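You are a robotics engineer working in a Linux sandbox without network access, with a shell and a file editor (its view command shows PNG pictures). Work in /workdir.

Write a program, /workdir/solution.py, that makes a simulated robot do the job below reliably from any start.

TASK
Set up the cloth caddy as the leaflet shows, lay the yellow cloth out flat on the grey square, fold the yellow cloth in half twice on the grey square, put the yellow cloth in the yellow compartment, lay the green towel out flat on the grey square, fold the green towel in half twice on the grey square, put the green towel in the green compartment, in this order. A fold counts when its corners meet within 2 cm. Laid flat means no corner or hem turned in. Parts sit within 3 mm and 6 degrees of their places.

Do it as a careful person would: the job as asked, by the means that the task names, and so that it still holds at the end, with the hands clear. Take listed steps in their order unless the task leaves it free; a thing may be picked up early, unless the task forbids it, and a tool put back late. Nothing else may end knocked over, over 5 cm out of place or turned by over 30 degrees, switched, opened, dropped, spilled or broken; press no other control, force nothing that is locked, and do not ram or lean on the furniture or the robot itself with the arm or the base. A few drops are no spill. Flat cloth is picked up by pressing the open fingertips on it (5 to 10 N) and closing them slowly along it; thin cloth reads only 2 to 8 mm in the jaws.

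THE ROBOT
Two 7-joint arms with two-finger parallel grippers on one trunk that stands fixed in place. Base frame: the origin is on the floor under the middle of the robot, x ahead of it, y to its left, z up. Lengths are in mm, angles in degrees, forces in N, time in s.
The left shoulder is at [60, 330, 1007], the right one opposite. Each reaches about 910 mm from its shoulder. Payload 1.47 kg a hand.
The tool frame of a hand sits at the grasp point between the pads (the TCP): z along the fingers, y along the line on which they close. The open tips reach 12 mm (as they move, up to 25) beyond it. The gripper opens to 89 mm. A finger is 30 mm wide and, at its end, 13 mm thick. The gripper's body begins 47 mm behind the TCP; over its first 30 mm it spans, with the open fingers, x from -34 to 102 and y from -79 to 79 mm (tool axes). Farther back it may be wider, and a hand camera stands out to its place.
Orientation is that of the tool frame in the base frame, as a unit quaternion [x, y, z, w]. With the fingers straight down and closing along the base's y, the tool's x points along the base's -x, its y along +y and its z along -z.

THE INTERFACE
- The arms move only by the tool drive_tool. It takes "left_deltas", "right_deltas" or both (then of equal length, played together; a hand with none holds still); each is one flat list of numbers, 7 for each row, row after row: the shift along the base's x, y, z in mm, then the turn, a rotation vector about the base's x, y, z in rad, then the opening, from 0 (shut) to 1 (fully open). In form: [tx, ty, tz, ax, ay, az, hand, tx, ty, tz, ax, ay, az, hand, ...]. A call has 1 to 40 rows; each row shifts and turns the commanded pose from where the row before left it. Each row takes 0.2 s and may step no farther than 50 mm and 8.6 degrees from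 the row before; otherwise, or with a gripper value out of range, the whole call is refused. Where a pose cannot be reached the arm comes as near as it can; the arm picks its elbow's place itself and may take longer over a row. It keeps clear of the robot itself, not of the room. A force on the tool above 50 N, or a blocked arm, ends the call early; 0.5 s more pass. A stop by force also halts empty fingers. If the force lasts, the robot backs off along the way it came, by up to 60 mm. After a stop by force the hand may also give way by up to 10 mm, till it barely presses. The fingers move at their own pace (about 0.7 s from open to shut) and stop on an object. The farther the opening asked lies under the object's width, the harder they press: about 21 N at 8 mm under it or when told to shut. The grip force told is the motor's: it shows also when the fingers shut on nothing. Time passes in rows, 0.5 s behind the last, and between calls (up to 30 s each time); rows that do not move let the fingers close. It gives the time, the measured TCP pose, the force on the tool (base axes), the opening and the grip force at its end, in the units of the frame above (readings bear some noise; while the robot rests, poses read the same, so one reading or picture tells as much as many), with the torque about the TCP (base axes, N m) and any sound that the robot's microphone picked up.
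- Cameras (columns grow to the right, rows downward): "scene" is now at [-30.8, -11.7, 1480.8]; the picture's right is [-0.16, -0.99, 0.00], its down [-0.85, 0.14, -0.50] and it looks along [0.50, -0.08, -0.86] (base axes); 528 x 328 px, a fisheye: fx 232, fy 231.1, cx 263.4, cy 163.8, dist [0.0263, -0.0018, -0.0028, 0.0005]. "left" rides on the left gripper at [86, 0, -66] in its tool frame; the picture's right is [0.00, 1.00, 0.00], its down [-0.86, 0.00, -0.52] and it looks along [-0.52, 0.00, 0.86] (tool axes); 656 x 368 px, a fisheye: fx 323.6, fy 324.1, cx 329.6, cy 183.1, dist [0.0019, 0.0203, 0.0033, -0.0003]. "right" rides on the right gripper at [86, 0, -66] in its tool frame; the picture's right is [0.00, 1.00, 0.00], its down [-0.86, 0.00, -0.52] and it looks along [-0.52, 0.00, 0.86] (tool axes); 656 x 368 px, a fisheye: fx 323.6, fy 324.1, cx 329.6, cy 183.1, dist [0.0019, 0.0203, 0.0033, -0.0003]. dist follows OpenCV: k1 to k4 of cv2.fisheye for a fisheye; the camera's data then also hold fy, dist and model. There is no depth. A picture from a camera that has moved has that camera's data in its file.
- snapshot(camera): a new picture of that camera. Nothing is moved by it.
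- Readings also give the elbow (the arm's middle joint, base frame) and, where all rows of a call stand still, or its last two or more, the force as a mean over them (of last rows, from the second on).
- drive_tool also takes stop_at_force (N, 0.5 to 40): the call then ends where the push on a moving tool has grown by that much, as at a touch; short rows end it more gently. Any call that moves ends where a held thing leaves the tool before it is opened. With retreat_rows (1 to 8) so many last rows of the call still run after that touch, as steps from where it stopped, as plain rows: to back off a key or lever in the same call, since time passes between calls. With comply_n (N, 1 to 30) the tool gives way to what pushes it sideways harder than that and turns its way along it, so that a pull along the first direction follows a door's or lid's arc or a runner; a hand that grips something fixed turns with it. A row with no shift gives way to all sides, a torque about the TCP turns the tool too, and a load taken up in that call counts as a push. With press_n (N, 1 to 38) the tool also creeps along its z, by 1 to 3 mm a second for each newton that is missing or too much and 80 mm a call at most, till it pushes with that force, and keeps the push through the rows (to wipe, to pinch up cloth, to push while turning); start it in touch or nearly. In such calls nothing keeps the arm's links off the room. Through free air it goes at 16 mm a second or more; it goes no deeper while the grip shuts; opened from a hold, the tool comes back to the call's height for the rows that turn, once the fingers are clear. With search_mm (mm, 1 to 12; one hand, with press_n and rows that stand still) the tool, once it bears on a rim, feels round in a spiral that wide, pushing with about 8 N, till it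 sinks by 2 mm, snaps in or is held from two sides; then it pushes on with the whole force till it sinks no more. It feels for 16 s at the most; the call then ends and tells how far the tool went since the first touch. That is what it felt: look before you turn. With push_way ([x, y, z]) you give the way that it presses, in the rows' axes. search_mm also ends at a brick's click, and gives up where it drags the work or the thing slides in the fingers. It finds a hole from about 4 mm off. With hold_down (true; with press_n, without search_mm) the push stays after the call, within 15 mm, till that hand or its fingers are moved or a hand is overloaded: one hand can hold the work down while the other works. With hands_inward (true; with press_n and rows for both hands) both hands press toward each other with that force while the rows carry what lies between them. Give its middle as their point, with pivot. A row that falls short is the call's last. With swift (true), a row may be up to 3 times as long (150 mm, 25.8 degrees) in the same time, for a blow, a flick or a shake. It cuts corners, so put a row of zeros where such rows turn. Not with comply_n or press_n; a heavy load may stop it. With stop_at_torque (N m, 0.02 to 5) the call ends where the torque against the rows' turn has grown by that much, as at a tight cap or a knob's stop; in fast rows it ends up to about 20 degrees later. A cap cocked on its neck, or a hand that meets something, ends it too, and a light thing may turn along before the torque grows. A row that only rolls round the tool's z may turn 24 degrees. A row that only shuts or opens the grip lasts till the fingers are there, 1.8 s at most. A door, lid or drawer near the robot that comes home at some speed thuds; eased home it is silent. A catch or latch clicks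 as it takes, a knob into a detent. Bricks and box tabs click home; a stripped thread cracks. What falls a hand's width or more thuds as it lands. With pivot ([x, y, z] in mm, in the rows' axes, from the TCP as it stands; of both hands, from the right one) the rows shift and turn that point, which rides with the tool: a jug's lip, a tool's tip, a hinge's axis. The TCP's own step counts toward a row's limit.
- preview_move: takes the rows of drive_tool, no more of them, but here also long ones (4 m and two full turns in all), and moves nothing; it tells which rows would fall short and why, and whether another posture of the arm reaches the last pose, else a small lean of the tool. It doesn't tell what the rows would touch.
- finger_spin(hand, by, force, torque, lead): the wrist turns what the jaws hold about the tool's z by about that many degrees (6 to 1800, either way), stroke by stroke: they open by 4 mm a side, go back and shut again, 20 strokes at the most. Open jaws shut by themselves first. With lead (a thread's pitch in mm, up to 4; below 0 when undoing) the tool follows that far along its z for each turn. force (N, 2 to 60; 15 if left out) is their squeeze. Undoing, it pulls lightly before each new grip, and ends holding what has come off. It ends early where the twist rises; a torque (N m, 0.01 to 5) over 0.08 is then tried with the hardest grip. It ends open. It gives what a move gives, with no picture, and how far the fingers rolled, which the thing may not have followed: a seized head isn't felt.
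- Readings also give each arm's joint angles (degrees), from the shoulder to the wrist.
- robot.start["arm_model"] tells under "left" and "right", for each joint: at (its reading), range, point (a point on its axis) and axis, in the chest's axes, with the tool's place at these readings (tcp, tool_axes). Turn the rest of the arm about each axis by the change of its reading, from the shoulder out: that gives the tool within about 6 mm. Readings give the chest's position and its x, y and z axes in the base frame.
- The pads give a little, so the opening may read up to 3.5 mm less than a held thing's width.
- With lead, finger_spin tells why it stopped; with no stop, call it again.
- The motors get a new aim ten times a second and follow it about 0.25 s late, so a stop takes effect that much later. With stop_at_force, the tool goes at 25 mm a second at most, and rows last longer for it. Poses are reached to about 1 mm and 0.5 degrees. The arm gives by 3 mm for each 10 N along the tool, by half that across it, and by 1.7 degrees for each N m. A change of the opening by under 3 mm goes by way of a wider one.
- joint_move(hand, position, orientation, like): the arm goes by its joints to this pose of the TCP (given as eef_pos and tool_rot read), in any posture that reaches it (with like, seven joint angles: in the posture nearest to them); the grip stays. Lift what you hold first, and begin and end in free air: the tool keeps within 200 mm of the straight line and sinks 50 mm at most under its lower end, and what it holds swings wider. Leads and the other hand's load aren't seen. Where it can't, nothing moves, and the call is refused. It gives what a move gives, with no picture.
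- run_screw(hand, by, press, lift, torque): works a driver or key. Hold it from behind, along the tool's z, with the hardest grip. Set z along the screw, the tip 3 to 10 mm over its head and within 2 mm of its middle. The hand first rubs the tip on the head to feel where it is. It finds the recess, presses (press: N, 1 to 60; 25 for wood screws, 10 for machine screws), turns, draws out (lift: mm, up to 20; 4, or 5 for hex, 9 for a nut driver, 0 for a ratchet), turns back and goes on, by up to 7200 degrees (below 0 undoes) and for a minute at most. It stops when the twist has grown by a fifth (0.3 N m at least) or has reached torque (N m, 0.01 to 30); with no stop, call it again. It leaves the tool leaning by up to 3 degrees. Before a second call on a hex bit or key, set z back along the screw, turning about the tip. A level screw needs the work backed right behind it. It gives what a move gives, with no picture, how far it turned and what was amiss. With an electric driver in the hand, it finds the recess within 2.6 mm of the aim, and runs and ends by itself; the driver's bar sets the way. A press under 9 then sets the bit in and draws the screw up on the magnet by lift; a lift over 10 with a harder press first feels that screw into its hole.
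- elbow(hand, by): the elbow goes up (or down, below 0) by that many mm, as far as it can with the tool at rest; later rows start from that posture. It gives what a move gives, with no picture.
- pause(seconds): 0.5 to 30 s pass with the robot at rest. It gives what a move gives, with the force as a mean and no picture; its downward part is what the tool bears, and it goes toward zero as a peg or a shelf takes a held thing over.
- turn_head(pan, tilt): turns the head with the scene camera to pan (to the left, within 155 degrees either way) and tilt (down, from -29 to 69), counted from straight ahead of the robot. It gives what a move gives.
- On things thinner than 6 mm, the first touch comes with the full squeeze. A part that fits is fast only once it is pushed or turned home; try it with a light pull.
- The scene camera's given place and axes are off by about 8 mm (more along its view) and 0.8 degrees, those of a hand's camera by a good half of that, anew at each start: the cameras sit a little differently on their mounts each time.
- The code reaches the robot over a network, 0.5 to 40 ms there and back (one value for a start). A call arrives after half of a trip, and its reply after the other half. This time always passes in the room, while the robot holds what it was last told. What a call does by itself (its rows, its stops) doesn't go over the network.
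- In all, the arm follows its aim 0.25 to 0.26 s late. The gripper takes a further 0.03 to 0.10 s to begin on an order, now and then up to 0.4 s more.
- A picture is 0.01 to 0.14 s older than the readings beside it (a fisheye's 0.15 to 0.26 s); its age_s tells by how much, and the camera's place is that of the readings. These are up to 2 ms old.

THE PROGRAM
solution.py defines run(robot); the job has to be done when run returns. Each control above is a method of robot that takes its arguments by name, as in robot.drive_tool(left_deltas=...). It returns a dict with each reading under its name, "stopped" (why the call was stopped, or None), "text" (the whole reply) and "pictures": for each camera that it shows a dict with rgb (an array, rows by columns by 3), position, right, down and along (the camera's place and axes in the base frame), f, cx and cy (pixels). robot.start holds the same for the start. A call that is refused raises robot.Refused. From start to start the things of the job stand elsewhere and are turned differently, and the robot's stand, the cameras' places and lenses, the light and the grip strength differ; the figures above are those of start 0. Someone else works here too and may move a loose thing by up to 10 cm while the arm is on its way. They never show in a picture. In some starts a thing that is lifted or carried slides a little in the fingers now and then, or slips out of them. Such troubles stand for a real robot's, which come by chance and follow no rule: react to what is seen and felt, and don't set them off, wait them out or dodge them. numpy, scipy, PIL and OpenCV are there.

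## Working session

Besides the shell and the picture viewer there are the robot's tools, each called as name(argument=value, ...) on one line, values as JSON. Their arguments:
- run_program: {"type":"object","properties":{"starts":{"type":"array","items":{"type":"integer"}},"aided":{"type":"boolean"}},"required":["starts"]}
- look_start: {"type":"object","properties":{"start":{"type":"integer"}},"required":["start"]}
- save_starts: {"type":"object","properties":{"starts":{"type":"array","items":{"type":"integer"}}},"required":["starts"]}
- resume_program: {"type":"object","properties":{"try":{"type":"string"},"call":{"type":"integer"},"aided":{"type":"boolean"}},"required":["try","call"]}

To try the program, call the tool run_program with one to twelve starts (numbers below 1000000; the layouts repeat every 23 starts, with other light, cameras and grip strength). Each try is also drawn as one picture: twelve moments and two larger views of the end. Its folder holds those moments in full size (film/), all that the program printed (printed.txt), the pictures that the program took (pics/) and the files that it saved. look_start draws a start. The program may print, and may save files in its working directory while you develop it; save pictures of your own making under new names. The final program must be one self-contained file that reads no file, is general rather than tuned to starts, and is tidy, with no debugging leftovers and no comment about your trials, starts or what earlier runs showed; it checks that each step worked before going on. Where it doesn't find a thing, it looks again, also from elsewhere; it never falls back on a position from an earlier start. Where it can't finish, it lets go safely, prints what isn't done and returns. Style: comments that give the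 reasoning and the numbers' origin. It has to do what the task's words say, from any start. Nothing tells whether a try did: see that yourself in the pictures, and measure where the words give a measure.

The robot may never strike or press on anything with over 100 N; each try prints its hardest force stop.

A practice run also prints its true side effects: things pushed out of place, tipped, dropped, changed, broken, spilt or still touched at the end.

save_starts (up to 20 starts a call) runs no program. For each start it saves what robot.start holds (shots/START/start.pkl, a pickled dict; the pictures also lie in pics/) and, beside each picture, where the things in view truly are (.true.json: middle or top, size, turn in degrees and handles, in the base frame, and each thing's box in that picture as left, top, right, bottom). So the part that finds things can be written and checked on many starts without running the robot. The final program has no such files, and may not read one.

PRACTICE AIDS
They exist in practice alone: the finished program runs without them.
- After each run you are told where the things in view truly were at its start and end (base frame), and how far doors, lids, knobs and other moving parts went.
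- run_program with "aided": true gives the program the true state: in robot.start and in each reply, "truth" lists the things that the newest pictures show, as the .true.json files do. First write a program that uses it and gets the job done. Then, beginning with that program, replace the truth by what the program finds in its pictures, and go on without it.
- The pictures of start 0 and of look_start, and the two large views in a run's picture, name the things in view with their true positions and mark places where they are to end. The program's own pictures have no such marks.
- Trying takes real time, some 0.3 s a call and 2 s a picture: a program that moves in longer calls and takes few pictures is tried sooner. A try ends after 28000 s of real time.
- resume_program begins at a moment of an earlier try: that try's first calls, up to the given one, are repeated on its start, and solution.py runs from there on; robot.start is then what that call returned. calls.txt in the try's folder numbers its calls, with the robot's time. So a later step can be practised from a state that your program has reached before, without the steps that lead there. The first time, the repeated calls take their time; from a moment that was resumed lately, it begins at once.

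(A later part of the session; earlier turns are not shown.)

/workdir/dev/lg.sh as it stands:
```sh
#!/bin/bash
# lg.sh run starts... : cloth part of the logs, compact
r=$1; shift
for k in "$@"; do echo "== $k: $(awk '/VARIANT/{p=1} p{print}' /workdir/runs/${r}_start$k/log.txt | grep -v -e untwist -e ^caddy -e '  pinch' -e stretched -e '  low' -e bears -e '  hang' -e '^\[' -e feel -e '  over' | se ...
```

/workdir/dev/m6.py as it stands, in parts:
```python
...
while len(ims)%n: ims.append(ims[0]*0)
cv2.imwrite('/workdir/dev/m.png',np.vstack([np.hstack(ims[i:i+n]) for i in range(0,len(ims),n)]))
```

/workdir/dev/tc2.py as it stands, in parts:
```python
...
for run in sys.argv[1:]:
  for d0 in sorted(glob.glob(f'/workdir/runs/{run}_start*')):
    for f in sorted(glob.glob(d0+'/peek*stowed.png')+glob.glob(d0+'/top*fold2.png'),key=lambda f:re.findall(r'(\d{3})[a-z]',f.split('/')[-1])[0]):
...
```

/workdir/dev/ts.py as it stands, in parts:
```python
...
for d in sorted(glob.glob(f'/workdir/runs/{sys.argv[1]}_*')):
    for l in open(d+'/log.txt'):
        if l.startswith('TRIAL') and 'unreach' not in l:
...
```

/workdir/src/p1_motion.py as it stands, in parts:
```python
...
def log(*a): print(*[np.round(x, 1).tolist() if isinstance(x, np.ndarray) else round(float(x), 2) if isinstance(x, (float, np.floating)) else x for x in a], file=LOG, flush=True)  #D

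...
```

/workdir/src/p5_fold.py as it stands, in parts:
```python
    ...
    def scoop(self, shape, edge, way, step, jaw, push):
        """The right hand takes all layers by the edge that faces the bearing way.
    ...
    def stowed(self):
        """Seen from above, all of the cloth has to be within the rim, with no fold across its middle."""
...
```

run_program(starts=[112,113,114,115,116,117,118,119,120,121,122,123])

```text
start 112: the program ran to its end; ended at 915 s after 528 calls; force stops 1, the hardest at 50 N; side effects: none; picture: runs/031_start112/film.png
truly, at the start (base frame, mm): divider middle [697.0, -438.0, 770.0], turned -24.0 degrees; yellow marker peg middle [745.0, -510.0, 761.0], turned 4.0 degrees; green marker peg middle [527.0, -477.0, 761.0], turned -56.0 degrees; yellow cloth middle [530.0, 332.0, 757.0]; grey square top [605.0, 45.0, 740.0], turned -90.0 degrees; yellow compartment top [526.0, -250.0, 744.0], turned -90.0 degrees; green towel middle [803.0, 393.0, 759.0]; green compartment top [714.0, -250.0, 744.0], turned -90.0 degrees; cloth caddy middle [620.0, -263.0, 762.0], turned -90.0 degrees; marker holder middle [525.0, -430.0, 749.0], turned -90.0 degrees; slotted rest middle [697.0, -438.0, 748.0], turned -24.0 degrees
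truly, at the end (base frame, mm): divider middle [620.0, -252.0, 769.0], turned 90.0 degrees; yellow marker peg middle [745.0, -510.0, 761.0], turned 4.0 degrees; green marker peg middle [527.0, -477.0, 761.0], turned -56.0 degrees; yellow cloth middle [460.0, 595.0, 761.0]; grey square top [605.0, 45.0, 740.0], turned -90.0 degrees; yellow compartment top [526.0, -251.0, 744.0], turned -90.0 degrees; green towel middle [697.0, 42.0, 752.0]; green compartment top [714.0, -251.0, 744.0], turned -90.0 degrees; marker holder middle [525.0, -430.0, 749.0], turned -90.0 degrees; cloth caddy middle [620.0, -264.0, 762.0], turned -90.0 degrees; slotted rest middle [697.0, -438.0, 748.0], turned -24.0 degrees; leaflet middle [942.0, -55.0, 873.0], turned -95.0 degrees

start 113: the program ran to its end; ended at 805 s after 480 calls; force stops 0; side effects: none; picture: runs/031_start113/film.png
truly, at the start (base frame, mm): divider middle [746.0, -545.0, 770.0], turned -20.0 degrees; yellow marker peg middle [625.0, -582.0, 761.0], turned 40.0 degrees; green marker peg middle [554.0, -610.0, 761.0], turned 173.0 degrees; yellow cloth middle [532.0, 187.0, 759.0]; grey square top [605.0, -55.0, 740.0], turned -90.0 degrees; yellow compartment top [526.0, -350.0, 744.0], turned -90.0 degrees; green towel middle [789.0, 265.0, 759.0]; green compartment top [714.0, -350.0, 744.0], turned -90.0 degrees; marker holder middle [525.0, -530.0, 749.0], turned -90.0 degrees
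truly, at the end (base frame, mm): divider middle [619.0, -352.0, 769.0], turned 90.0 degrees; yellow marker peg middle [625.0, -582.0, 761.0], turned 40.0 degrees; green marker peg middle [554.0, -610.0, 761.0], turned 173.0 degrees; yellow cloth middle [462.0, 509.0, 768.0]; grey square top [605.0, -55.0, 740.0], turned -90.0 degrees; yellow compartment top [525.0, -351.0, 744.0], turned -90.0 degrees; green towel middle [724.0, -343.0, 757.0]; green compartment top [713.0, -352.0, 744.0], turned -90.0 degrees; cloth caddy middle [619.0, -365.0, 762.0], turned -90.0 degrees; slotted rest middle [746.0, -545.0, 748.0], turned -20.0 degrees; marker holder middle [525.0, -530.0, 749.0], turned -90.0 degrees; leaflet middle [955.0, -159.0, 873.0], turned -93.0 degrees

start 114: the program ran to its end; ended at 900 s after 522 calls; force stops 0; side effects: none; picture: runs/031_start114/film.png
truly, at the start (base frame, mm): divider middle [721.0, -524.0, 770.0], turned 11.0 degrees; yellow marker peg middle [618.0, -579.0, 761.0], turned 19.0 degrees; green marker peg middle [568.0, -661.0, 761.0], turned -18.0 degrees; yellow cloth middle [544.0, 277.0, 760.0]; grey square top [605.0, -55.0, 740.0], turned -90.0 degrees; yellow compartment top [526.0, -350.0, 744.0], turned -90.0 degrees; green towel middle [794.0, 297.0, 759.0]; green compartment top [714.0, -350.0, 744.0], turned -90.0 degrees; marker holder middle [525.0, -530.0, 749.0], turned -90.0 degrees
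truly, at the end (base frame, mm): divider middle [620.0, -351.0, 769.0], turned 90.0 degrees; yellow marker peg middle [618.0, -579.0, 761.0], turned 19.0 degrees; green marker peg middle [568.0, -661.0, 761.0], turned -18.0 degrees; yellow cloth middle [455.0, 515.0, 747.0]; grey square top [605.0, -55.0, 740.0], turned -90.0 degrees; yellow compartment top [526.0, -350.0, 744.0], turned -90.0 degrees; green towel middle [505.0, -17.0, 752.0]; green compartment top [714.0, -351.0, 744.0], turned -90.0 degrees

start 115: the program ran to its end; ended at 745 s after 423 calls; force stops 0; side effects: cc towel is still touched; picture: runs/031_start115/film.png
truly, at the start (base frame, mm): divider middle [739.0, -521.0, 770.0], turned -7.0 degrees; yellow marker peg middle [590.0, -596.0, 761.0], turned 106.0 degrees; green marker peg middle [582.0, -530.0, 761.0], turned 14.0 degrees; yellow cloth middle [539.0, 218.0, 762.0]; grey square top [605.0, -5.0, 740.0], turned -90.0 degrees; yellow compartment top [526.0, -300.0, 744.0], turned -90.0 degrees; green towel middle [786.0, 354.0, 759.0]; green compartment top [714.0, -300.0, 744.0], turned -90.0 degrees; marker holder middle [525.0, -480.0, 749.0], turned -90.0 degrees
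truly, at the end (base frame, mm): divider middle [620.0, -301.0, 769.0], turned 90.0 degrees; yellow marker peg middle [590.0, -596.0, 761.0], turned 106.0 degrees; green marker peg middle [582.0, -530.0, 761.0], turned 14.0 degrees; yellow cloth middle [477.0, 560.0, 764.0]; grey square top [605.0, -5.0, 740.0], turned -90.0 degrees; yellow compartment top [526.0, -301.0, 744.0], turned -90.0 degrees; green towel middle [414.0, 354.0, 814.0]; green compartment top [714.0, -301.0, 744.0], turned -90.0 degrees

start 116: the program ran to its end; ended at 918 s after 563 calls; force stops 2, the hardest at 50 N; side effects: cc duster on the floor; cc towel is still touched; picture: runs/031_start116/film.png
truly, at the start (base frame, mm): divider middle [724.0, -602.0, 770.0], turned -1.0 degrees; yellow marker peg middle [625.0, -657.0, 761.0], turned -112.0 degrees; green marker peg middle [431.0, -628.0, 761.0], turned -150.0 degrees; yellow cloth middle [537.0, 207.0, 757.0]; grey square top [605.0, -105.0, 740.0], turned -90.0 degrees; yellow compartment top [526.0, -400.0, 744.0], turned -90.0 degrees; green towel middle [773.0, 208.0, 758.0]; green compartment top [714.0, -400.0, 744.0], turned -90.0 degrees; cloth caddy middle [620.0, -413.0, 762.0], turned -90.0 degrees; marker holder middle [525.0, -580.0, 749.0], turned -90.0 degrees
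truly, at the end (base frame, mm): divider middle [620.0, -403.0, 769.0], turned 90.0 degrees; yellow marker peg middle [625.0, -657.0, 761.0], turned -112.0 degrees; green marker peg middle [431.0, -628.0, 761.0], turned -150.0 degrees; yellow cloth middle [449.0, 530.0, 14.0]; grey square top [605.0, -105.0, 740.0], turned -90.0 degrees; yellow compartment top [526.0, -402.0, 744.0], turned -90.0 degrees; green towel middle [157.0, 263.0, 915.0]; green compartment top [714.0, -402.0, 744.0], turned -90.0 degrees; cloth caddy middle [620.0, -415.0, 762.0], turned -90.0 degrees; marker holder middle [525.0, -580.0, 749.0], turned -90.0 degrees; slotted rest middle [724.0, -602.0, 748.0], turned -1.0 degrees

start 117: the program ran to its end; ended at 935 s after 544 calls; force stops 1, the hardest at 50 N; side effects: none; picture: runs/031_start117/film.png
truly, at the start (base frame, mm): divider middle [714.0, -561.0, 770.0], turned 34.0 degrees; yellow marker peg middle [417.0, -567.0, 761.0], turned -145.0 degrees; green marker peg middle [548.0, -619.0, 751.0], turned -39.0 degrees; yellow cloth middle [536.0, 214.0, 755.0]; grey square top [605.0, -55.0, 740.0], turned -90.0 degrees; yellow compartment top [526.0, -350.0, 744.0], turned -90.0 degrees; green towel middle [789.0, 264.0, 757.0]; green compartment top [714.0, -350.0, 744.0], turned -90.0 degrees; marker holder middle [568.0, -562.0, 749.0], turned -123.0 degrees
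truly, at the end (base frame, mm): divider middle [619.0, -352.0, 769.0], turned 90.0 degrees; yellow marker peg middle [417.0, -567.0, 761.0], turned -145.0 degrees; green marker peg middle [548.0, -619.0, 751.0], turned -39.0 degrees; yellow cloth middle [462.0, 521.0, 735.0]; grey square top [605.0, -55.0, 740.0], turned -90.0 degrees; yellow compartment top [526.0, -351.0, 744.0], turned -90.0 degrees; green towel middle [715.0, -348.0, 757.0]; green compartment top [714.0, -351.0, 744.0], turned -90.0 degrees; cloth caddy middle [620.0, -364.0, 762.0], turned -90.0 degrees; slotted rest middle [714.0, -561.0, 748.0], turned 34.0 degrees; marker holder middle [568.0, -562.0, 749.0], turned -123.0 degrees; leaflet middle [931.0, -230.0, 873.0], turned -93.0 degrees

start 118: the program ran to its end; ended at 903 s after 501 calls; force stops 0; side effects: none; picture: runs/031_start118/film.png
truly, at the start (base frame, mm): divider middle [739.0, -569.0, 770.0], turned -24.0 degrees; yellow marker peg middle [510.0, -583.0, 761.0], turned -26.0 degrees; green marker peg middle [438.0, -555.0, 761.0], turned 67.0 degrees; yellow cloth middle [514.0, 287.0, 757.0]; grey square top [605.0, -55.0, 740.0], turned -90.0 degrees; yellow compartment top [526.0, -350.0, 744.0], turned -90.0 degrees; green towel middle [769.0, 258.0, 758.0]; green compartment top [714.0, -350.0, 744.0], turned -90.0 degrees; marker holder middle [525.0, -530.0, 749.0], turned -90.0 degrees
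truly, at the end (base frame, mm): divider middle [620.0, -351.0, 769.0], turned 90.0 degrees; yellow marker peg middle [510.0, -583.0, 761.0], turned -26.0 degrees; green marker peg middle [438.0, -555.0, 761.0], turned 67.0 degrees; yellow cloth middle [680.0, -39.0, 748.0]; grey square top [605.0, -55.0, 740.0], turned -90.0 degrees; yellow compartment top [526.0, -350.0, 744.0], turned -90.0 degrees; green towel middle [768.0, 259.0, 758.0]; green compartment top [714.0, -350.0, 744.0], turned -90.0 degrees; cloth caddy middle [620.0, -363.0, 762.0], turned -90.0 degrees

start 119: the program ran to its end; ended at 832 s after 495 calls; force stops 1, the hardest at 50 N; side effects: none; picture: runs/031_start119/film.png
truly, at the start (base frame, mm): divider middle [729.0, -552.0, 770.0], turned -1.0 degrees; yellow marker peg middle [555.0, -589.0, 761.0], turned -112.0 degrees; green marker peg middle [453.0, -551.0, 761.0], turned 149.0 degrees; yellow cloth middle [547.0, 284.0, 758.0]; grey square top [605.0, -55.0, 740.0], turned -90.0 degrees; yellow compartment top [526.0, -350.0, 744.0], turned -90.0 degrees; green towel middle [781.0, 273.0, 759.0]; green compartment top [714.0, -350.0, 744.0], turned -90.0 degrees; marker holder middle [525.0, -530.0, 749.0], turned -90.0 degrees
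truly, at the end (base frame, mm): divider middle [620.0, -354.0, 769.0], turned 90.0 degrees; yellow marker peg middle [555.0, -589.0, 761.0], turned -112.0 degrees; yellow cloth middle [463.0, 500.0, 757.0]; grey square top [605.0, -55.0, 740.0], turned -90.0 degrees; yellow compartment top [526.0, -353.0, 744.0], turned -90.0 degrees; green towel middle [710.0, -358.0, 758.0]; green compartment top [714.0, -354.0, 744.0], turned -90.0 degrees; cloth caddy middle [620.0, -366.0, 762.0], turned -90.0 degrees; slotted rest middle [729.0, -553.0, 748.0], turned -1.0 degrees; marker holder middle [525.0, -530.0, 749.0], turned -90.0 degrees; leaflet middle [949.0, -34.0, 873.0], turned -91.0 degrees

start 120: the program ran to its end; ended at 849 s after 484 calls; force stops 0; side effects: none; picture: runs/031_start120/film.png
truly, at the start (base frame, mm): divider middle [776.0, -426.0, 770.0], turned -3.0 degrees; yellow marker peg middle [614.0, -488.0, 751.0], turned -170.0 degrees; green marker peg middle [729.0, -565.0, 761.0], turned 67.0 degrees; yellow cloth middle [552.0, 352.0, 759.0]; grey square top [605.0, 45.0, 740.0], turned -90.0 degrees; yellow compartment top [526.0, -250.0, 744.0], turned -90.0 degrees; green towel middle [785.0, 368.0, 760.0]; green compartment top [714.0, -250.0, 744.0], turned -90.0 degrees; marker holder middle [575.0, -426.0, 749.0], turned -75.0 degrees
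truly, at the end (base frame, mm): divider middle [619.0, -252.0, 769.0], turned 90.0 degrees; yellow marker peg middle [614.0, -488.0, 751.0], turned -170.0 degrees; green marker peg middle [729.0, -565.0, 761.0], turned 67.0 degrees; yellow cloth middle [474.0, 594.0, 769.0]; grey square top [605.0, 45.0, 740.0], turned -90.0 degrees; yellow compartment top [526.0, -251.0, 744.0], turned -90.0 degrees; green towel middle [714.0, -254.0, 756.0]; green compartment top [714.0, -251.0, 744.0], turned -90.0 degrees; cloth caddy middle [619.0, -264.0, 762.0], turned -90.0 degrees; marker holder middle [575.0, -426.0, 749.0], turned -75.0 degrees; slotted rest middle [775.0, -428.0, 748.0], turned -3.0 degrees; leaflet middle [930.0, -32.0, 873.0], turned -88.0 degrees

start 121: the program ran to its end; ended at 611 s after 362 calls; force stops 1, the hardest at 55 N; side effects: cc towel is still touched; picture: runs/031_start121/film.png
truly, at the start (base frame, mm): divider middle [684.0, -604.0, 770.0], turned 28.0 degrees; yellow marker peg middle [536.0, -552.0, 751.0], turned 172.0 degrees; green marker peg middle [498.0, -684.0, 761.0], turned 165.0 degrees; yellow cloth middle [538.0, 152.0, 756.0]; grey square top [605.0, -105.0, 740.0], turned -90.0 degrees; yellow compartment top [526.0, -400.0, 744.0], turned -90.0 degrees; green towel middle [792.0, 206.0, 758.0]; green compartment top [714.0, -400.0, 744.0], turned -90.0 degrees; marker holder middle [502.0, -590.0, 749.0], turned -103.0 degrees
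truly, at the end (base frame, mm): divider middle [620.0, -401.0, 769.0], turned 90.0 degrees; yellow marker peg middle [536.0, -552.0, 751.0], turned 172.0 degrees; green marker peg middle [498.0, -684.0, 761.0], turned 165.0 degrees; yellow cloth middle [466.0, 457.0, 756.0]; grey square top [605.0, -105.0, 740.0], turned -90.0 degrees; yellow compartment top [526.0, -400.0, 744.0], turned -90.0 degrees; green towel middle [82.0, -1036.0, 893.0]; green compartment top [714.0, -401.0, 744.0], turned -90.0 degrees

start 122: the program ran to its end; ended at 908 s after 488 calls; force stops 0; side effects: none; picture: runs/031_start122/film.png
truly, at the start (base frame, mm): divider middle [679.0, -523.0, 770.0], turned -1.0 degrees; yellow marker peg middle [655.0, -598.0, 761.0], turned -159.0 degrees; green marker peg middle [485.0, -611.0, 751.0], turned 4.0 degrees; yellow cloth middle [553.0, 172.0, 758.0]; grey square top [605.0, -55.0, 740.0], turned -90.0 degrees; yellow compartment top [526.0, -350.0, 744.0], turned -90.0 degrees; green towel middle [770.0, 283.0, 758.0]; green compartment top [714.0, -350.0, 744.0], turned -90.0 degrees; marker holder middle [480.0, -546.0, 749.0], turned -86.0 degrees
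truly, at the end (base frame, mm): divider middle [620.0, -352.0, 769.0], turned 90.0 degrees; yellow marker peg middle [655.0, -598.0, 761.0], turned -159.0 degrees; green marker peg middle [485.0, -611.0, 751.0], turned 4.0 degrees; yellow cloth middle [637.0, -76.0, 745.0]; grey square top [605.0, -55.0, 740.0], turned -90.0 degrees; yellow compartment top [526.0, -351.0, 744.0], turned -90.0 degrees; green towel middle [770.0, 283.0, 758.0]; green compartment top [714.0, -351.0, 744.0], turned -90.0 degrees; cloth caddy middle [620.0, -364.0, 762.0], turned -90.0 degrees

start 123: the program ran to its end; ended at 784 s after 462 calls; force stops 0; side effects: none; picture: runs/031_start123/film.png
truly, at the start (base frame, mm): divider middle [676.0, -542.0, 770.0], turned -35.0 degrees; yellow marker peg middle [492.0, -607.0, 761.0], turned 112.0 degrees; green marker peg middle [433.0, -541.0, 761.0], turned -164.0 degrees; yellow cloth middle [534.0, 263.0, 756.0]; grey square top [605.0, -55.0, 740.0], turned -90.0 degrees; yellow compartment top [526.0, -350.0, 744.0], turned -90.0 degrees; green towel middle [775.0, 284.0, 759.0]; green compartment top [714.0, -350.0, 744.0], turned -90.0 degrees; marker holder middle [525.0, -530.0, 749.0], turned -90.0 degrees
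truly, at the end (base frame, mm): divider middle [620.0, -351.0, 769.0], turned 90.0 degrees; yellow marker peg middle [492.0, -607.0, 761.0], turned 112.0 degrees; green marker peg middle [433.0, -541.0, 761.0], turned -164.0 degrees; yellow cloth middle [468.0, 502.0, 763.0]; grey square top [605.0, -55.0, 740.0], turned -90.0 degrees; yellow compartment top [526.0, -350.0, 744.0], turned -90.0 degrees; green towel middle [723.0, -345.0, 757.0]; green compartment top [714.0, -350.0, 744.0], turned -90.0 degrees; cloth caddy middle [620.0, -363.0, 762.0], turned -90.0 degrees; slotted rest middle [675.0, -544.0, 748.0], turned -35.0 degrees; marker holder middle [525.0, -530.0, 749.0], turned -90.0 degrees; leaflet middle [935.0, -159.0, 873.0], turned -91.0 degrees
```

```bash
cd /workdir; dev/lg.sh 031 112 113 114 115 116 117 118 119 120 121 122 123 2>&1 | sed -E 's/u [0-9]+ //g; s/laid [0-9.]+//g; s/ yaw [0-9.-]+ way [0-9.-]+//g; s/partner ([0-9]+)_p ([0-9.]+|inf) [0-9.]+/p\1(\2)/g; s/  */ /g'
```

```text
== 112: VARIANT 021:0.36 023_d:0.55 026_s:0.86 p028(8.08) trail p029(4.72) 031_x:0.43 p033(8.1) trail p034(2.25) 036_s:0.97 039_s:1.0 FLAT 041fold1:0.52 neat 2 [-0.4, -4.8] 0.97 0 sc 9.5 <2True@408> 046fold2:0.26 neat 4 [-0.1, -6.7] 0.95 0 TRIAL near 50 20 table 046fold2 sc 12.1 lifted 11.4 051after:0.27 RESULT 051after neat 4 [16.6, -4.0] 0.89 0 trail p054(4.34) 057_s:0.4 060_x:0.77 p062(3.7) 064_s:0.99 FLAT 066fold1:0.52 neat 2 [-2.6, -3.9] 0.97 0 sc 11.7 <2True@635> 071fold2:0.26 neat 4 [1.3, -7.5] 0.95 0 TRIAL tip 50 15 table 071fold2 sc 9.9 lifted 9.7 SHORT 377 right 076after:0.26 RESULT 076after neat 4 [6.2, -6.3] 0.93 0 TRIAL edge 66 24 table 076after STOP 395 stopped in row 5 (right hand): the force on the tool passed its limit at 50 N (the readings are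 from after the stop) sc 11.8 lifted 11.8 081after:0.27 RESULT 081after neat 4 [11.7, 9.3] 0.84 0 trail p084(inf) 086_x:0.28 trail p088(inf) 090_x:0.27 092_d:0.3 p094(inf) trail p095(inf) 097_x:0.27 trail p099(inf) 101_x:0.28 trail p103(8.08) 106_s:0.4 FAILED the green cloth could not be laid flat END 914.8 
== 113: VARIANT 021:0.35 023_d:0.61 026_s:1.0 FLAT 028fold1:0.52 neat 2 [0.2, -5.8] 0.97 0 sc 12.4 <2True@256> 033fold2:0.26 neat 4 [1.2, -9.0] 0.96 0 TRIAL tip 50 15 table 033fold2 sc 9.6 lifted 9.6 038after:0.27 RESULT 038after neat 4 [6.6, -5.8] 0.93 0 TRIAL tip 66 20 table 038after sc 10.6 lifted 10.2 043after:0.28 RESULT 043after neat 4 [18.0, 13.8] 0.81 0 trail p046(5.34) 049_s:0.33 053_s:0.43 055_d:0.46 059_s:0.52 063_s:0.52 trail p065(4.96) 067_x:0.46 070_s:0.79 073_s:1.01 FLAT 075fold1:0.51 neat 2 [-2.8, -3.2] 0.96 0 sc 11.3 <2True@686> 080fold2:0.26 neat 4 [6.7, -6.5] 0.93 0 TRIAL edge 47 28 table 080fold2 sc 14.4 lifted 13.9 085after:0.26 RESULT 085after neat 4 [3.0, -7.2] 0.95 0 TRIAL edge 66 24 table 085after sc 14.3 lifted 14.3 090after:0.26 RESULT 090after neat 4 [2.6, -6.8] 0.95 0 TRIAL near 50 20 real 090after sc 13.2 lifted 13.2 stowed 85.0 0 RESULT True 97 END 804.8 
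== 114: VARIANT 022:0.33 024_d:0.55 027_s:1.0 FLAT 029fold1:0.52 neat 2 [-0.1, -4.8] 0.97 0 sc 12.4 <2True@257> 034fold2:0.26 neat 4 [1.6, -6.0] 0.94 0 TRIAL tip 66 20 table 034fold2 sc 10.8 lifted 10.4 039after:0.27 RESULT 039after neat 4 [11.1, 2.4] 0.88 0 trail p042(5.28) 045_s:0.37 049_s:0.49 053_s:0.51 057_s:0.52 trail p059(5.38) 061_x:0.38 065_s:0.39 p067(inf) trail p068(3.22) 070_x:0.68 p072(7.55) trail p073(5.08) 075_x:0.48 p077(inf) trail p078(2.23) 081_s:0.41 p083(6.61) 086_x:0.41 089_d:0.33 trail p091(5.72) 094_s:0.39 098_s:0.37 FAILED the green cloth could not be laid flat END 900.3 
== 115: VARIANT 021:0.36 023_d:0.52 026_s:1.0 FLAT 028fold1:0.52 neat 2 [-3.2, -2.8] 0.97 0 sc 9.8 <2True@259> 033fold2:0.26 neat 4 [4.0, -6.2] 0.94 0 TRIAL tip 50 15 table 033fold2 sc 10.0 lifted 10.0 038after:0.27 RESULT 038after neat 4 [9.6, -5.0] 0.93 0 TRIAL tip 66 20 table 038after sc 10.7 lifted 10.4 043after:0.27 RESULT 043after neat 4 [9.1, -5.2] 0.92 11 TRIAL edge 47 28 real 043after sc 9.3 lifted 9.3 stowed 80.96 0 RESULT True 50 053:0.33 055_d:0.32 crowded 144.25 p058(3.09) 062_s:0.45 p064(4.52) crowded 150.96 trail p066(3.99) 069_s:0.36 trail p071(5.04) 073_x:0.58 077_s:0.61 FAILED the green cloth was not found on the table END 744.9 
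== 116: VARIANT 022:0.37 024_d:0.59 027_s:1.01 FLAT 029fold1:0.51 neat 2 [-2.6, -2.0] 0.96 0 sc 10.6 <2True@266> 034fold2:0.26 neat 4 [0.2, -7.4] 0.96 0 TRIAL edge 66 24 table 034fold2 STOP 161 stopped in row 5 (right hand): the force on the tool passed its limit at 50 N (the readings are from after the stop) sc 13.8 lifted 13.8 039after:0.26 RESULT 039after neat 4 [-0.7, -6.2] 0.96 0 TRIAL edge 47 28 table 039after STOP 183 stopped in row 3 (right hand): the force on the tool passed its limit at 50 N (the readings are from after the stop) sc 10.4 lifted 10.4 044after:0.27 RESULT 044after neat 4 [10.0, -2.8] 0.9 0 trail p047(inf) 049_x:0.29 p051(5.24) 054_s:0.44 058_s:0.52 SHORT 308 left 069_s:0.63 SHORT 311 left SHORT 313 left SHORT 314 left SHORT 343 left 083_d:0.5 SHORT 346 left SHORT 348 left SHORT 349 left SHORT 371 left 093_d:0.57 SHORT 374 left SHORT 376 left SHORT 377 left SHORT 399 left 103_d:0.55 SHORT 402 left SHORT 404 left SHORT 405 left SHORT 427 left 113_d:0.48 SHORT 430 left SHORT 432 left SHORT 433 left SHORT 455 left 123_d:0.52 SHORT 458 left SHORT 460 left SHORT 461 left SHORT 482 left 133_d:0.49 SHORT 485 left SHORT 487 left SHORT 488 left SHORT 509 left 143_d:0.56 SHORT 512 left SHORT 514 left SHORT 515 left STOP 516 stopped in row 3 (left hand): the arm was blocked (arm near the robot's body) SHORT 518 left SHORT 520 left SHORT 521 left SHORT 542 left 154_d:0.52 FAILED the green cloth could not be laid flat END 917.6 
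== 117: VARIANT 021:0.39 023_d:0.6 026_s:1.0 FLAT 028fold1:0.51 neat 2 [0.9, -4.7] 0.95 0 sc 10.3 <2True@254> 033fold2:0.26 neat 4 [1.5, -6.1] 0.95 0 TRIAL tip 66 20 table 033fold2 sc 11.0 lifted 11.0 038after:0.27 RESULT 038after neat 4 [11.7, -4.9] 0.91 131 trail p041(1.87) 044_s:0.53 048_s:0.5 052_s:0.5 trail p054(3.41) 057_s:0.54 061_s:0.56 064_s:0.53 trail p066(4.06) 069_s:0.45 p071(inf) trail p072(3.06) 075_s:0.52 079_s:0.49 trail p081(5.89) 083_x:0.7 086_s:0.86 089_s:1.0 FLAT 091fold1:0.51 neat 2 [1.6, -5.5] 0.95 0 sc 12.8 <2True@888> 096fold2:0.26 neat 4 [1.0, -7.1] 0.95 0 TRIAL edge 47 28 real 096fold2 STOP 532 stopped in row 4 (right hand): the force on the tool passed its limit at 50 N (the readings are from after the stop) sc 13.5 lifted 13.5 stowed 71.87 0 RESULT True 103 END 935.3 
== 118: VARIANT 019:0.4 021_d:0.45 024_s:0.89 027_s:0.96 p029(4.78) 031_s:0.99 FLAT 033fold1:0.5 neat 2 [-1.9, -2.6] 0.99 0 sc 6.5 <2True@327> 038fold2:0.25 neat 4 [0.8, 0.2] 0.94 0 TRIAL tip 47 15 table 038fold2 sc 3.9 lifted 3.9 043after:0.3 RESULT 043after neat 4 [35.5, 29.2] 0.74 0 p046(inf) trail p047(inf) 049_x:0.21 trail p051(inf) 053_x:0.23 trail p055(6.58) 058_x:0.31 p060(3.72) 063_s:0.57 066_s:0.99 FLAT 068fold1:0.51 neat 2 [1.5, -1.9] 0.97 0 sc 12.4 <2True@659> 073fold2:0.29 neat 4 [43.4, 3.7] 0.81 395 p076(5.8) 079_s:0.35 p081(inf) trail p082(4.05) 084_x:0.39 p086(6.34) 088_s:0.73 091_s:0.69 p093(3.94) 095_s:0.49 FAILED the yellow cloth could not be laid flat END 903.4 
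== 119: VARIANT 021:0.37 023_d:0.61 026_s:1.0 FLAT 028fold1:0.52 neat 2 [0.4, -5.6] 0.97 0 sc 12.0 <2True@262> 033fold2:0.27 neat 4 [10.8, -7.1] 0.94 0 trail p036(inf) 038_x:0.28 trail p040(3.37) 043_s:0.51 047_s:0.52 051_s:0.51 trail p053(2.54) 056_s:0.49 060_s:0.51 063_s:0.51 trail p065(4.96) 068_s:0.35 p070(4.33) 072_s:0.58 p074(6.78) 076_s:1.0 FLAT 078fold1:0.51 neat 2 [-2.5, -3.3] 0.96 0 sc 12.5 <2True@748> 083fold2:0.26 neat 4 [1.4, -2.6] 0.93 0 TRIAL edge 47 28 table 083fold2 STOP 461 stopped in row 5 (right hand): the force on the tool passed its limit at 50 N (the readings are from after the stop) sc 12.5 lifted 12.5 088after:0.26 RESULT 088after neat 4 [0.3, -3.6] 0.93 0 TRIAL tip 66 20 real 088after sc 11.3 lifted 11.3 stowed 71.94 0 RESULT True 95 END 831.8 
== 120: VARIANT 022:0.34 024_d:0.45 p026(5.87) 028_s:1.0 FLAT 030fold1:0.52 neat 2 [-2.6, -3.1] 0.97 0 sc 9.9 <2True@266> 035fold2:0.26 neat 4 [3.2, -6.7] 0.94 0 TRIAL tip 50 15 table 035fold2 sc 10.6 lifted 10.6 SHORT 169 right 040after:0.27 RESULT 040after neat 4 [12.8, -3.6] 0.91 0 trail p043(inf) 045_x:0.25 trail p047(3.71) 050_s:0.46 052_d:0.5 p054(5.81) 057_s:0.51 trail p059(6.93) 061_x:0.82 crowded 143.25 p064(6.14) 067_s:0.48 p069(2.18) 071_s:0.95 p073(inf) trail p074(7.49) 076_x:0.57 079_s:0.9 p081(4.51) 083_s:0.99 FLAT 085fold1:0.51 neat 2 [-2.4, -2.5] 0.95 0 sc 10.1 <2True@800> 090fold2:0.26 neat 4 [1.2, -5.8] 0.95 0 TRIAL tip 66 20 real 090fold2 sc 10.5 lifted 9.8 stowed 76.15 0 RESULT True 97 END 849.1 
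== 121: VARIANT 022:0.38 025_d:0.69 028_s:1.0 FLAT 030fold1:0.52 neat 2 [0.9, -4.5] 0.96 0 sc 10.5 <2True@257> 035fold2:0.26 neat 4 [0.9, -6.6] 0.95 0 TRIAL tip 50 15 table 035fold2 sc 9.6 lifted 9.6 040after:0.26 RESULT 040after neat 4 [4.6, -7.4] 0.94 0 TRIAL near 50 20 real 040after sc 14.1 lifted 13.5 stowed 82.95 0 RESULT True 47 049:0.42 052_s:0.8 055_x:0.93 058_s:1.01 FLAT SHORT 310 right 072fold1:0.56 neat 2 [8.5, 84.5] 0.63 53 STOP 320 stopped in row 19 (right hand): the force on the tool passed its limit at 55 N (the readings are from after the stop) SHORT 348 right FAILED the green cloth was not found on the table END 610.8 
== 122: VARIANT 019:0.37 021_d:0.47 024_s:0.88 027_s:0.96 030_s:0.99 FLAT 032fold1:0.5 neat 2 [-0.3, -3.4] 0.98 0 sc 6.9 <2True@328> 037fold2:0.25 neat 4 [-0.6, -2.5] 0.97 0 TRIAL tip 47 15 table 037fold2 sc 4.7 lifted 4.4 042after:0.26 RESULT 042after neat 4 [7.5, -5.0] 0.95 0 TRIAL tip 60 15 table 042after sc 4.3 lifted 4.3 047after:0.26 RESULT 047after neat 4 [9.1, 2.1] 0.92 0 TRIAL tip 60 15 real 047after sc 3.9 lifted 4.0 stowed 88.02 0 RESULT False 54 056:0.39 059_s:0.55 062_s:0.97 FLAT 064fold1:0.5 neat 2 [-0.4, -3.1] 0.98 0 sc 12.1 <2True@614> 069fold2:0.31 neat 4 [49.9, 22.4] 0.75 327 p072(5.79) 075_s:0.39 078_s:0.93 081_s:0.91 084_s:0.87 p086(inf) trail p087(5.9) 090_s:0.41 093_s:0.63 FAILED the yellow cloth could not be laid flat END 907.6 
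== 123: VARIANT 021:0.35 023_d:0.53 026_s:1.01 FLAT 028fold1:0.5 neat 2 [0.4, -5.2] 0.94 0 sc 12.0 <2True@264> 033fold2:0.26 neat 4 [2.5, -7.4] 0.93 199 trail p036(8.94) 039_s:0.44 p041(8.72) trail p042(6.36) 045_s:0.46 049_s:0.52 053_s:0.54 057_s:0.54 trail p059(4.17) 062_s:0.43 064_d:0.43 p066(5.44) 068_s:0.98 071_s:0.99 FLAT 073fold1:0.51 neat 2 [-4.2, -3.6] 0.97 0 sc 12.4 <2True@706> 078fold2:0.26 neat 4 [0.3, -5.1] 0.96 0 TRIAL tip 50 15 table 078fold2 sc 9.3 lifted 9.3 083after:0.27 RESULT 083after neat 4 [5.3, -1.3] 0.91 0 TRIAL near 50 20 real 083after sc 12.6 lifted 12.6 stowed 82.94 0 RESULT True 90 END 784.1 
```

```bash
cd /workdir; cat > dev/m7.py <<'E'
import cv2,glob,numpy as np,re,sys
# before / scoop / after for each TRIAL
run=sys.argv[1]; kinds=sys.argv[2].split(','); S=245; ims=[]
def top(d,tag):
    im=cv2.imread(glob.glob(f'{d}/top{tag[:3]}*.png')[0]); c=im.shape[0]//2; return cv2.resize(im[c-122:c+123,c-122:c+123],(S,S))
for d in sorted(glob.glob(f'/workdir/runs/{run}_start*')):
    t=open(d+'/log.txt').read()
    for m in re.finditer(r'TRIAL (\w+) (\d+) (\d+) (\w+) (\w+)(.*?)RESULT (\w+) ?(\d*)',t,re.S):
        if m[1] not in kinds: continue
        n=int(m[5][:3]); sc=[f for f in sorted(glob.glob(d+'/peek*scoop.png')) if int(f[-12:-9])>n][0]
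        hs=[f for f in sorted(glob.glob(d+'/peek*hangscene.png')) if int(f[-16:-13])>n][0]
        a=top(d,m[5]); b=cv2.resize(cv2.imread(sc)[100:345,207:452],(S,S))
        if m[4]=='real': e=cv2.resize(cv2.imread(f'{d}/peek{int(m[8]):03d}stowed.png')[34:334,180:480],(S,S))
        else: e=top(d,m[7])
        o=re.search(r'scoop \d+ open (\S+) (\S+)',m[6])
        cv2.putText(a,f'{d[-3:]} {m[1]} {m[2]}/{m[3]} {o[1]}>{o[2]}'+(' STOP' if 'STOP' in m[6] else ''),(2,14),0,0.45,(0,0,255),1)
        ims+= [a,b,e]
n=6 if len(ims)<=24 else 9
while len(ims)%n: ims.append(ims[0]*0)
cv2.imwrite('/workdir/dev/m.png',np.vstack([np.hstack(ims[i:i+n]) for i in range(0,len(ims),n)]))
E
python3 dev/m7.py 031 edge,near
```

```text
(no output)
```

View /workdir/dev/m.png

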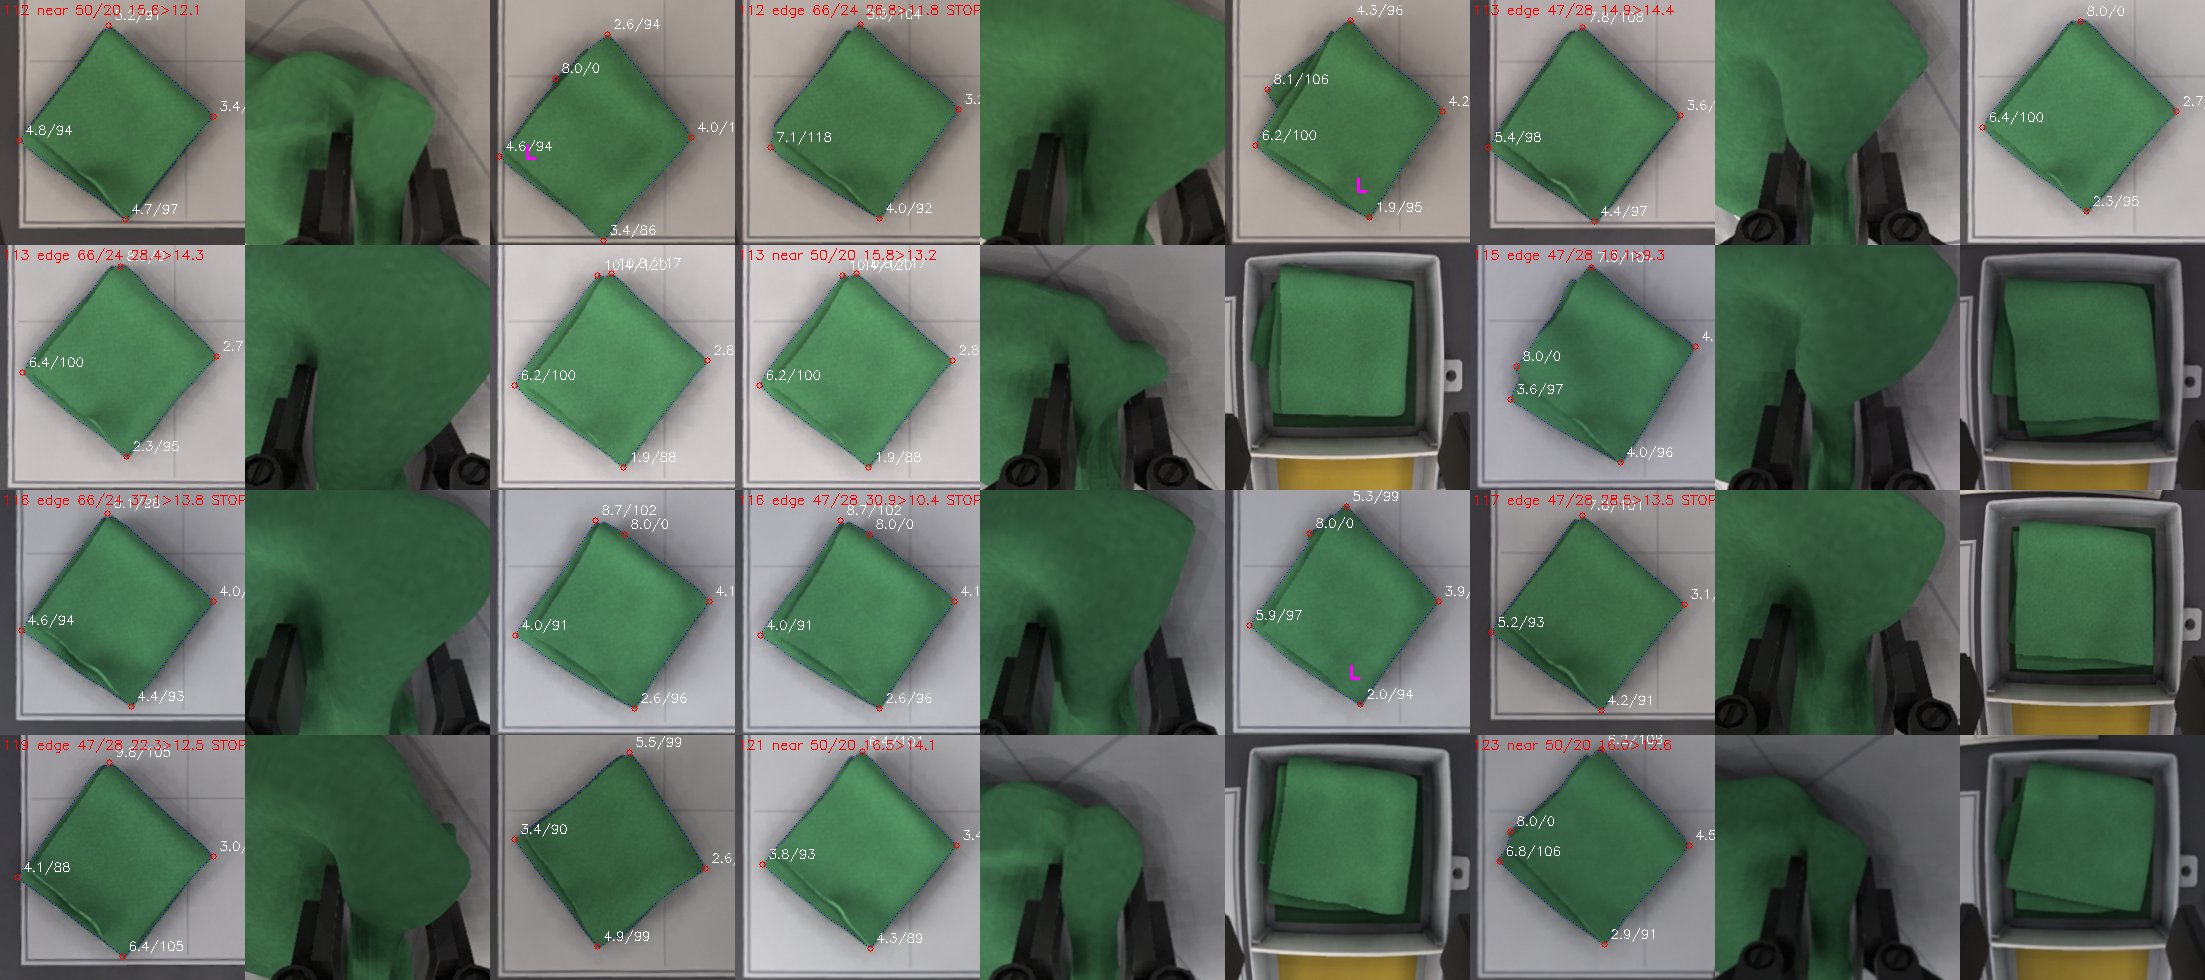

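```bash
cd /workdir; awk '/look 073/{p=1} p' runs/031_start115/log.txt | cut -c1-220 | head -20; echo; awk '/look 054/{p=1} p' runs/031_start116/log.txt | cut -c1-220| head -22; echo; awk '/look 052/{p=1} p' runs/031_start121/log.txt | cut -c1-250| head -24; grep -h bears runs/031_start1{12,13,16,17,19}/log.txt | tr '\n' ' '
python3 - <<'E'
import cv2,glob,pickle,numpy as np
ims=[]
for k,ns in ((115,(77,78,79,80,81,82)),(116,(58,59,60,61,62,63)),(121,(58,59,60,61,62,63))):
    for n in ns:
        f=glob.glob(f'runs/031_start{k}/snap_{n:03d}_*')[0]; im=pickle.load(open(f,'rb'))['pic']['rgb'][...,::-1].copy(); im=cv2.resize(im,(492,276)); cv2.putText(im,f'{k} '+f.split('snap_')[1],(4,16),0,0.6,(0,0,255),2); ims.append(im)
ims+= [ims[0]*0]*2
cv2.imwrite('dev/m.png',np.vstack([np.hstack(ims[i:i+4]) for i in range(0,20,4)]))
E
```

```text
look 073_x t 614.5 cover 0.58 centre [574.4, 31.2] sides [310.4, 117.0, 341.9, 13.7] fill 2.14 seams 1447 oblong [342.2, 190.4, 102.4]
  pinch left 54.0 z [30.4] [43.0] f [6.5] open [7.2] [6.9]
  pinch right 54.0 z [28.9] [39.6] f [7.5] open [5.8] [5.0]
  low 243.93
  way -1 stretched 228.2 6.5 4.8
look 077_s t 667.0 cover 0.61 centre [511.3, 22.1] sides [277.3, 172.8, 292.8, 94.7] fill 1.32 seams 117 oblong [350.4, 178.7, 98.4]
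  pinch left 54.0 z [29.0] [42.5] f [5.1] open [4.9] [4.2]
  pinch right 54.0 z [28.9] [40.4] f [6.7] open [4.7] [4.7]
  low 222.58
  way 1 stretched 209.71 5.7 4.4
FAILED the green cloth was not found on the table
END 744.9

look 054_s t 420.9 cover 0.44 centre [700.9, -139.7] sides [243.0, 138.3, 269.0, 115.8] fill 1.03 seams 390 oblong [272.4, 140.4, 56.0]
  pinch left 54.0 z [33.1] [42.4] f [7.7] open [12.1] [11.5]
  pinch right 54.0 z [31.6] [41.7] f [8.3] open [7.6] [7.2]
  low 183.84
  way -1 stretched 189.4 10.2 6.2
look 058_s t 466.2 cover 0.52 centre [526.7, -109.7] sides [272.2, 138.0, 271.7, 136.5] fill 1.05 seams 1411 oblong [283.8, 144.3, 90.2]
  pinch left 54.0 z [31.5] [44.4] f [6.9] open [8.2] [7.5]
  pinch right 54.0 z [31.1] [44.5] f [7.0] open [6.2] [6.4]
  low 185.19
  way -1 stretched 187.51 6.9 4.6
   SHORT 308 left [56.7, 235.2, 310.6] [180.0, 29.0, -0.0] [134.6, 290.1, 310.8] 0.17 [4.4, -115.0, 9.2, 158.3, 7.3, 107.7, 6.8]
look 069_s t 526.1 cover 0.63 centre [96.9, 204.3] sides [244.3, 134.4, 212.9, 253.7] fill 1.12 seams 1519 oblong [281.2, 255.2, 170.7]
   SHORT 311 left [210.3, 273.8, 114.4] [217.3, 0.0, 0.0] [134.7, 290.0, 310.7] 46.75 [4.4, -115.0, 9.2, 158.3, 7.3, 107.7, 6.7]
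   SHORT 313 left [210.3, 273.8, 33.4] [217.3, 0.0, 0.0] [144.6, 287.4, 287.0] 41.09 [0.2, -115.3, 9.4, 162.1, 9.9, 107.7, 8.1]
   SHORT 314 left [210.3, 273.8, 14.4] [217.3, 0.0, 0.0] [144.4, 287.6, 287.2] 41.16 [0.3, -115.3, 9.3, 162.0, 9.9, 107.7, 8.1]
  pinch left 54.0 z [285.7] [302.9] f [-0.1] open [43.5] [15.1]
   untwist left [-125.2, 35.1, 126.6, 129.2, -28.5, 75.7, 24.7] [-11.4, -18.9, 0.6, 130.5, 0.3, 68.6, -0.9]
   SHORT 343 left [35.8, 183.0, 310.6] [180.0, 29.0, -0.0] [121.1, 253.6, 310.4] 0.4 [4.2, -115.7, 16.3, 156.1, 14.9, 109.8, 9.7]
look 083_d t 576.4 cover 0.5 centre [92.7, 170.5] sides [66.1, 285.5, 148.8, 241.1] fill 1.39 seams 1210 oblong [300.6, 188.1, 43.9]
   SHORT 346 left [190.2, 258.9, 114.4] [225.1, 0.0, 0.0] [121.6, 253.6, 308.9] 53.21 [4.2, -115.8, 16.2, 156.3, 14.9, 109.8, 9.7]
   SHORT 348 left [190.2, 258.9, 33.4] [225.1, 0.0, 0.0] [128.2, 254.3, 290.1] 47.68 [25.0, -109.9, 19.7, 160.2, 9.2, 105.6, 31.3]
   SHORT 349 left [190.2, 258.9, 14.4] [225.1, 0.0, 0.0] [127.9, 254.2, 290.5] 47.68 [24.9, -109.8, 19.7, 160.1, 9.2, 105.6, 31.3]

look 052_s t 413.1 cover 0.8 centre [630.7, -92.6] sides [268.2, 209.2, 232.6, 225.4] fill 1.13 seams 304 oblong [278.0, 243.0, 80.5]
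  pinch left 54.0 z [31.2] [41.6] f [5.4] open [5.4] [5.4]
  pinch right 54.0 z [28.3] [40.3] f [6.9] open [4.7] [4.7]
  way -1 stretched 150.0 5.4 4.7
look 055_x t 445.9 cover 0.93 centre [576.0, -84.9] sides [274.6, 267.9, 206.2, 274.8] fill 1.08 seams 373 oblong [282.1, 277.6, 8.3]
  pinch left 54.0 z [28.5] [38.8] f [6.9] open [4.8] [4.8]
  pinch right 54.0 z [28.0] [38.3] f [7.5] open [4.7] [4.7]
  way 1 stretched 186.3 4.8 4.3
look 058_s t 485.4 cover 1.01 centre [607.2, -102.9] sides [274.0, 271.1, 275.4, 268.9] fill 1.03 seams 0 oblong [280.2, 280.0, 88.8]
FLAT green 485.4
  unmoved 0
  pinch left right 54 z [28.4, 29.9] [39.3, 41.9] f [7.5, 6.3] open [5.0, 7.6] [4.4, 6.7]
  hang 4.4 4.7
   untwist right [-100.6, 13.6, 136.6, 122.1, -35.3, 48.1, 54.4] [-2.0, -11.9, 32.1, 123.7, -12.5, 41.8, 38.7]
   untwist right [5.7, -17.0, -72.7, 114.0, 11.9, 60.6, -73.0] [6.3, -16.6, -73.4, 113.7, 12.3, 60.6, -73.2]
   untwist right [30.0, -19.3, -101.7, 102.5, 9.8, 64.9, -77.2] [-150.9, 21.4, 80.4, 102.4, 7.1, 64.8, -75.4]
   untwist right [-127.6, 42.3, 60.0, 67.7, -7.5, 81.3, -77.0] [-127.4, 42.4, 59.8, 67.3, -7.6, 81.4, -77.0]
   SHORT 310 right [72.8, -1006.3, 306.7] [180.0, 34.9, -0.0] [83.0, -997.6, 305.5] 0.83 [-109.7, 62.3, 51.8, 21.9, -10.6, 101.9, -84.2]
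   untwist right [-109.7, 62.3, 51.8, 21.9, -10.6, 101.9, -84.2] [-109.5, 62.5, 52.0, 21.4, -11.1, 102.2, -84.2]
look 072fold1 t 545.5 cover 0.56 centre [96.1, -1088.0] sides [281.0, 223.2, 281.9, 52.2] fill 1.18 seams 2197 oblong [292.5, 231.0, 75.1]
  neat 2 [8.5, 84.5] 0.63 53
  pinch right 54.0 z [-65.6] [-49.3] f [-0.6] open [3.6] [3.6]
   STOP 320 stopped in row 19 (right hand): the force on the tool passed its limit at 55 N (the readings are from after the stop); the commanded pose is now the measured one
   untwist right [-34.1, -17.6, 61.3, 121.4, 2.3, 41.5, 28.4] [-8.3, -9.8, 38.9, 121.1, -12.5, 42.3, 39.1]
   bears 7.2 off -0.27    bears 13.6 off -0.44    bears 7.2 off -0.14    bears 12.24 off 0.25    bears 13.6 off -0.59    bears 12.83 off -0.49    bears 7.2 off 0.18    bears 12.24 off 0.02    bears 12.24 off -0.12    bears 7.2 off 0.01    bears 13.6 off 0.56    bears 14.33 off 0.83    bears 15.41 off 0.78    bears 16.42 off 0.78    bears 13.6 off 0.52    bears 14.27 off 0.46    bears 13.6 off -0.41    bears 7.2 off 0.04    bears 13.6 off -0.51    bears 12.93 off -0.43    bears 13.6 off -0.6    bears 12.82 off -0.49    bears 7.2 off 0.14    bears 12.24 off -0.15    bears 7.2 off -0.1    bears 13.6 off -0.55    bears 12.89 off -0.49    bears 7.2 off -0.12    bears 7.2 off -0.15    bears 13.6 off -0.6    bears 12.82 off -0.38    bears 12.24 off -0.32 
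```

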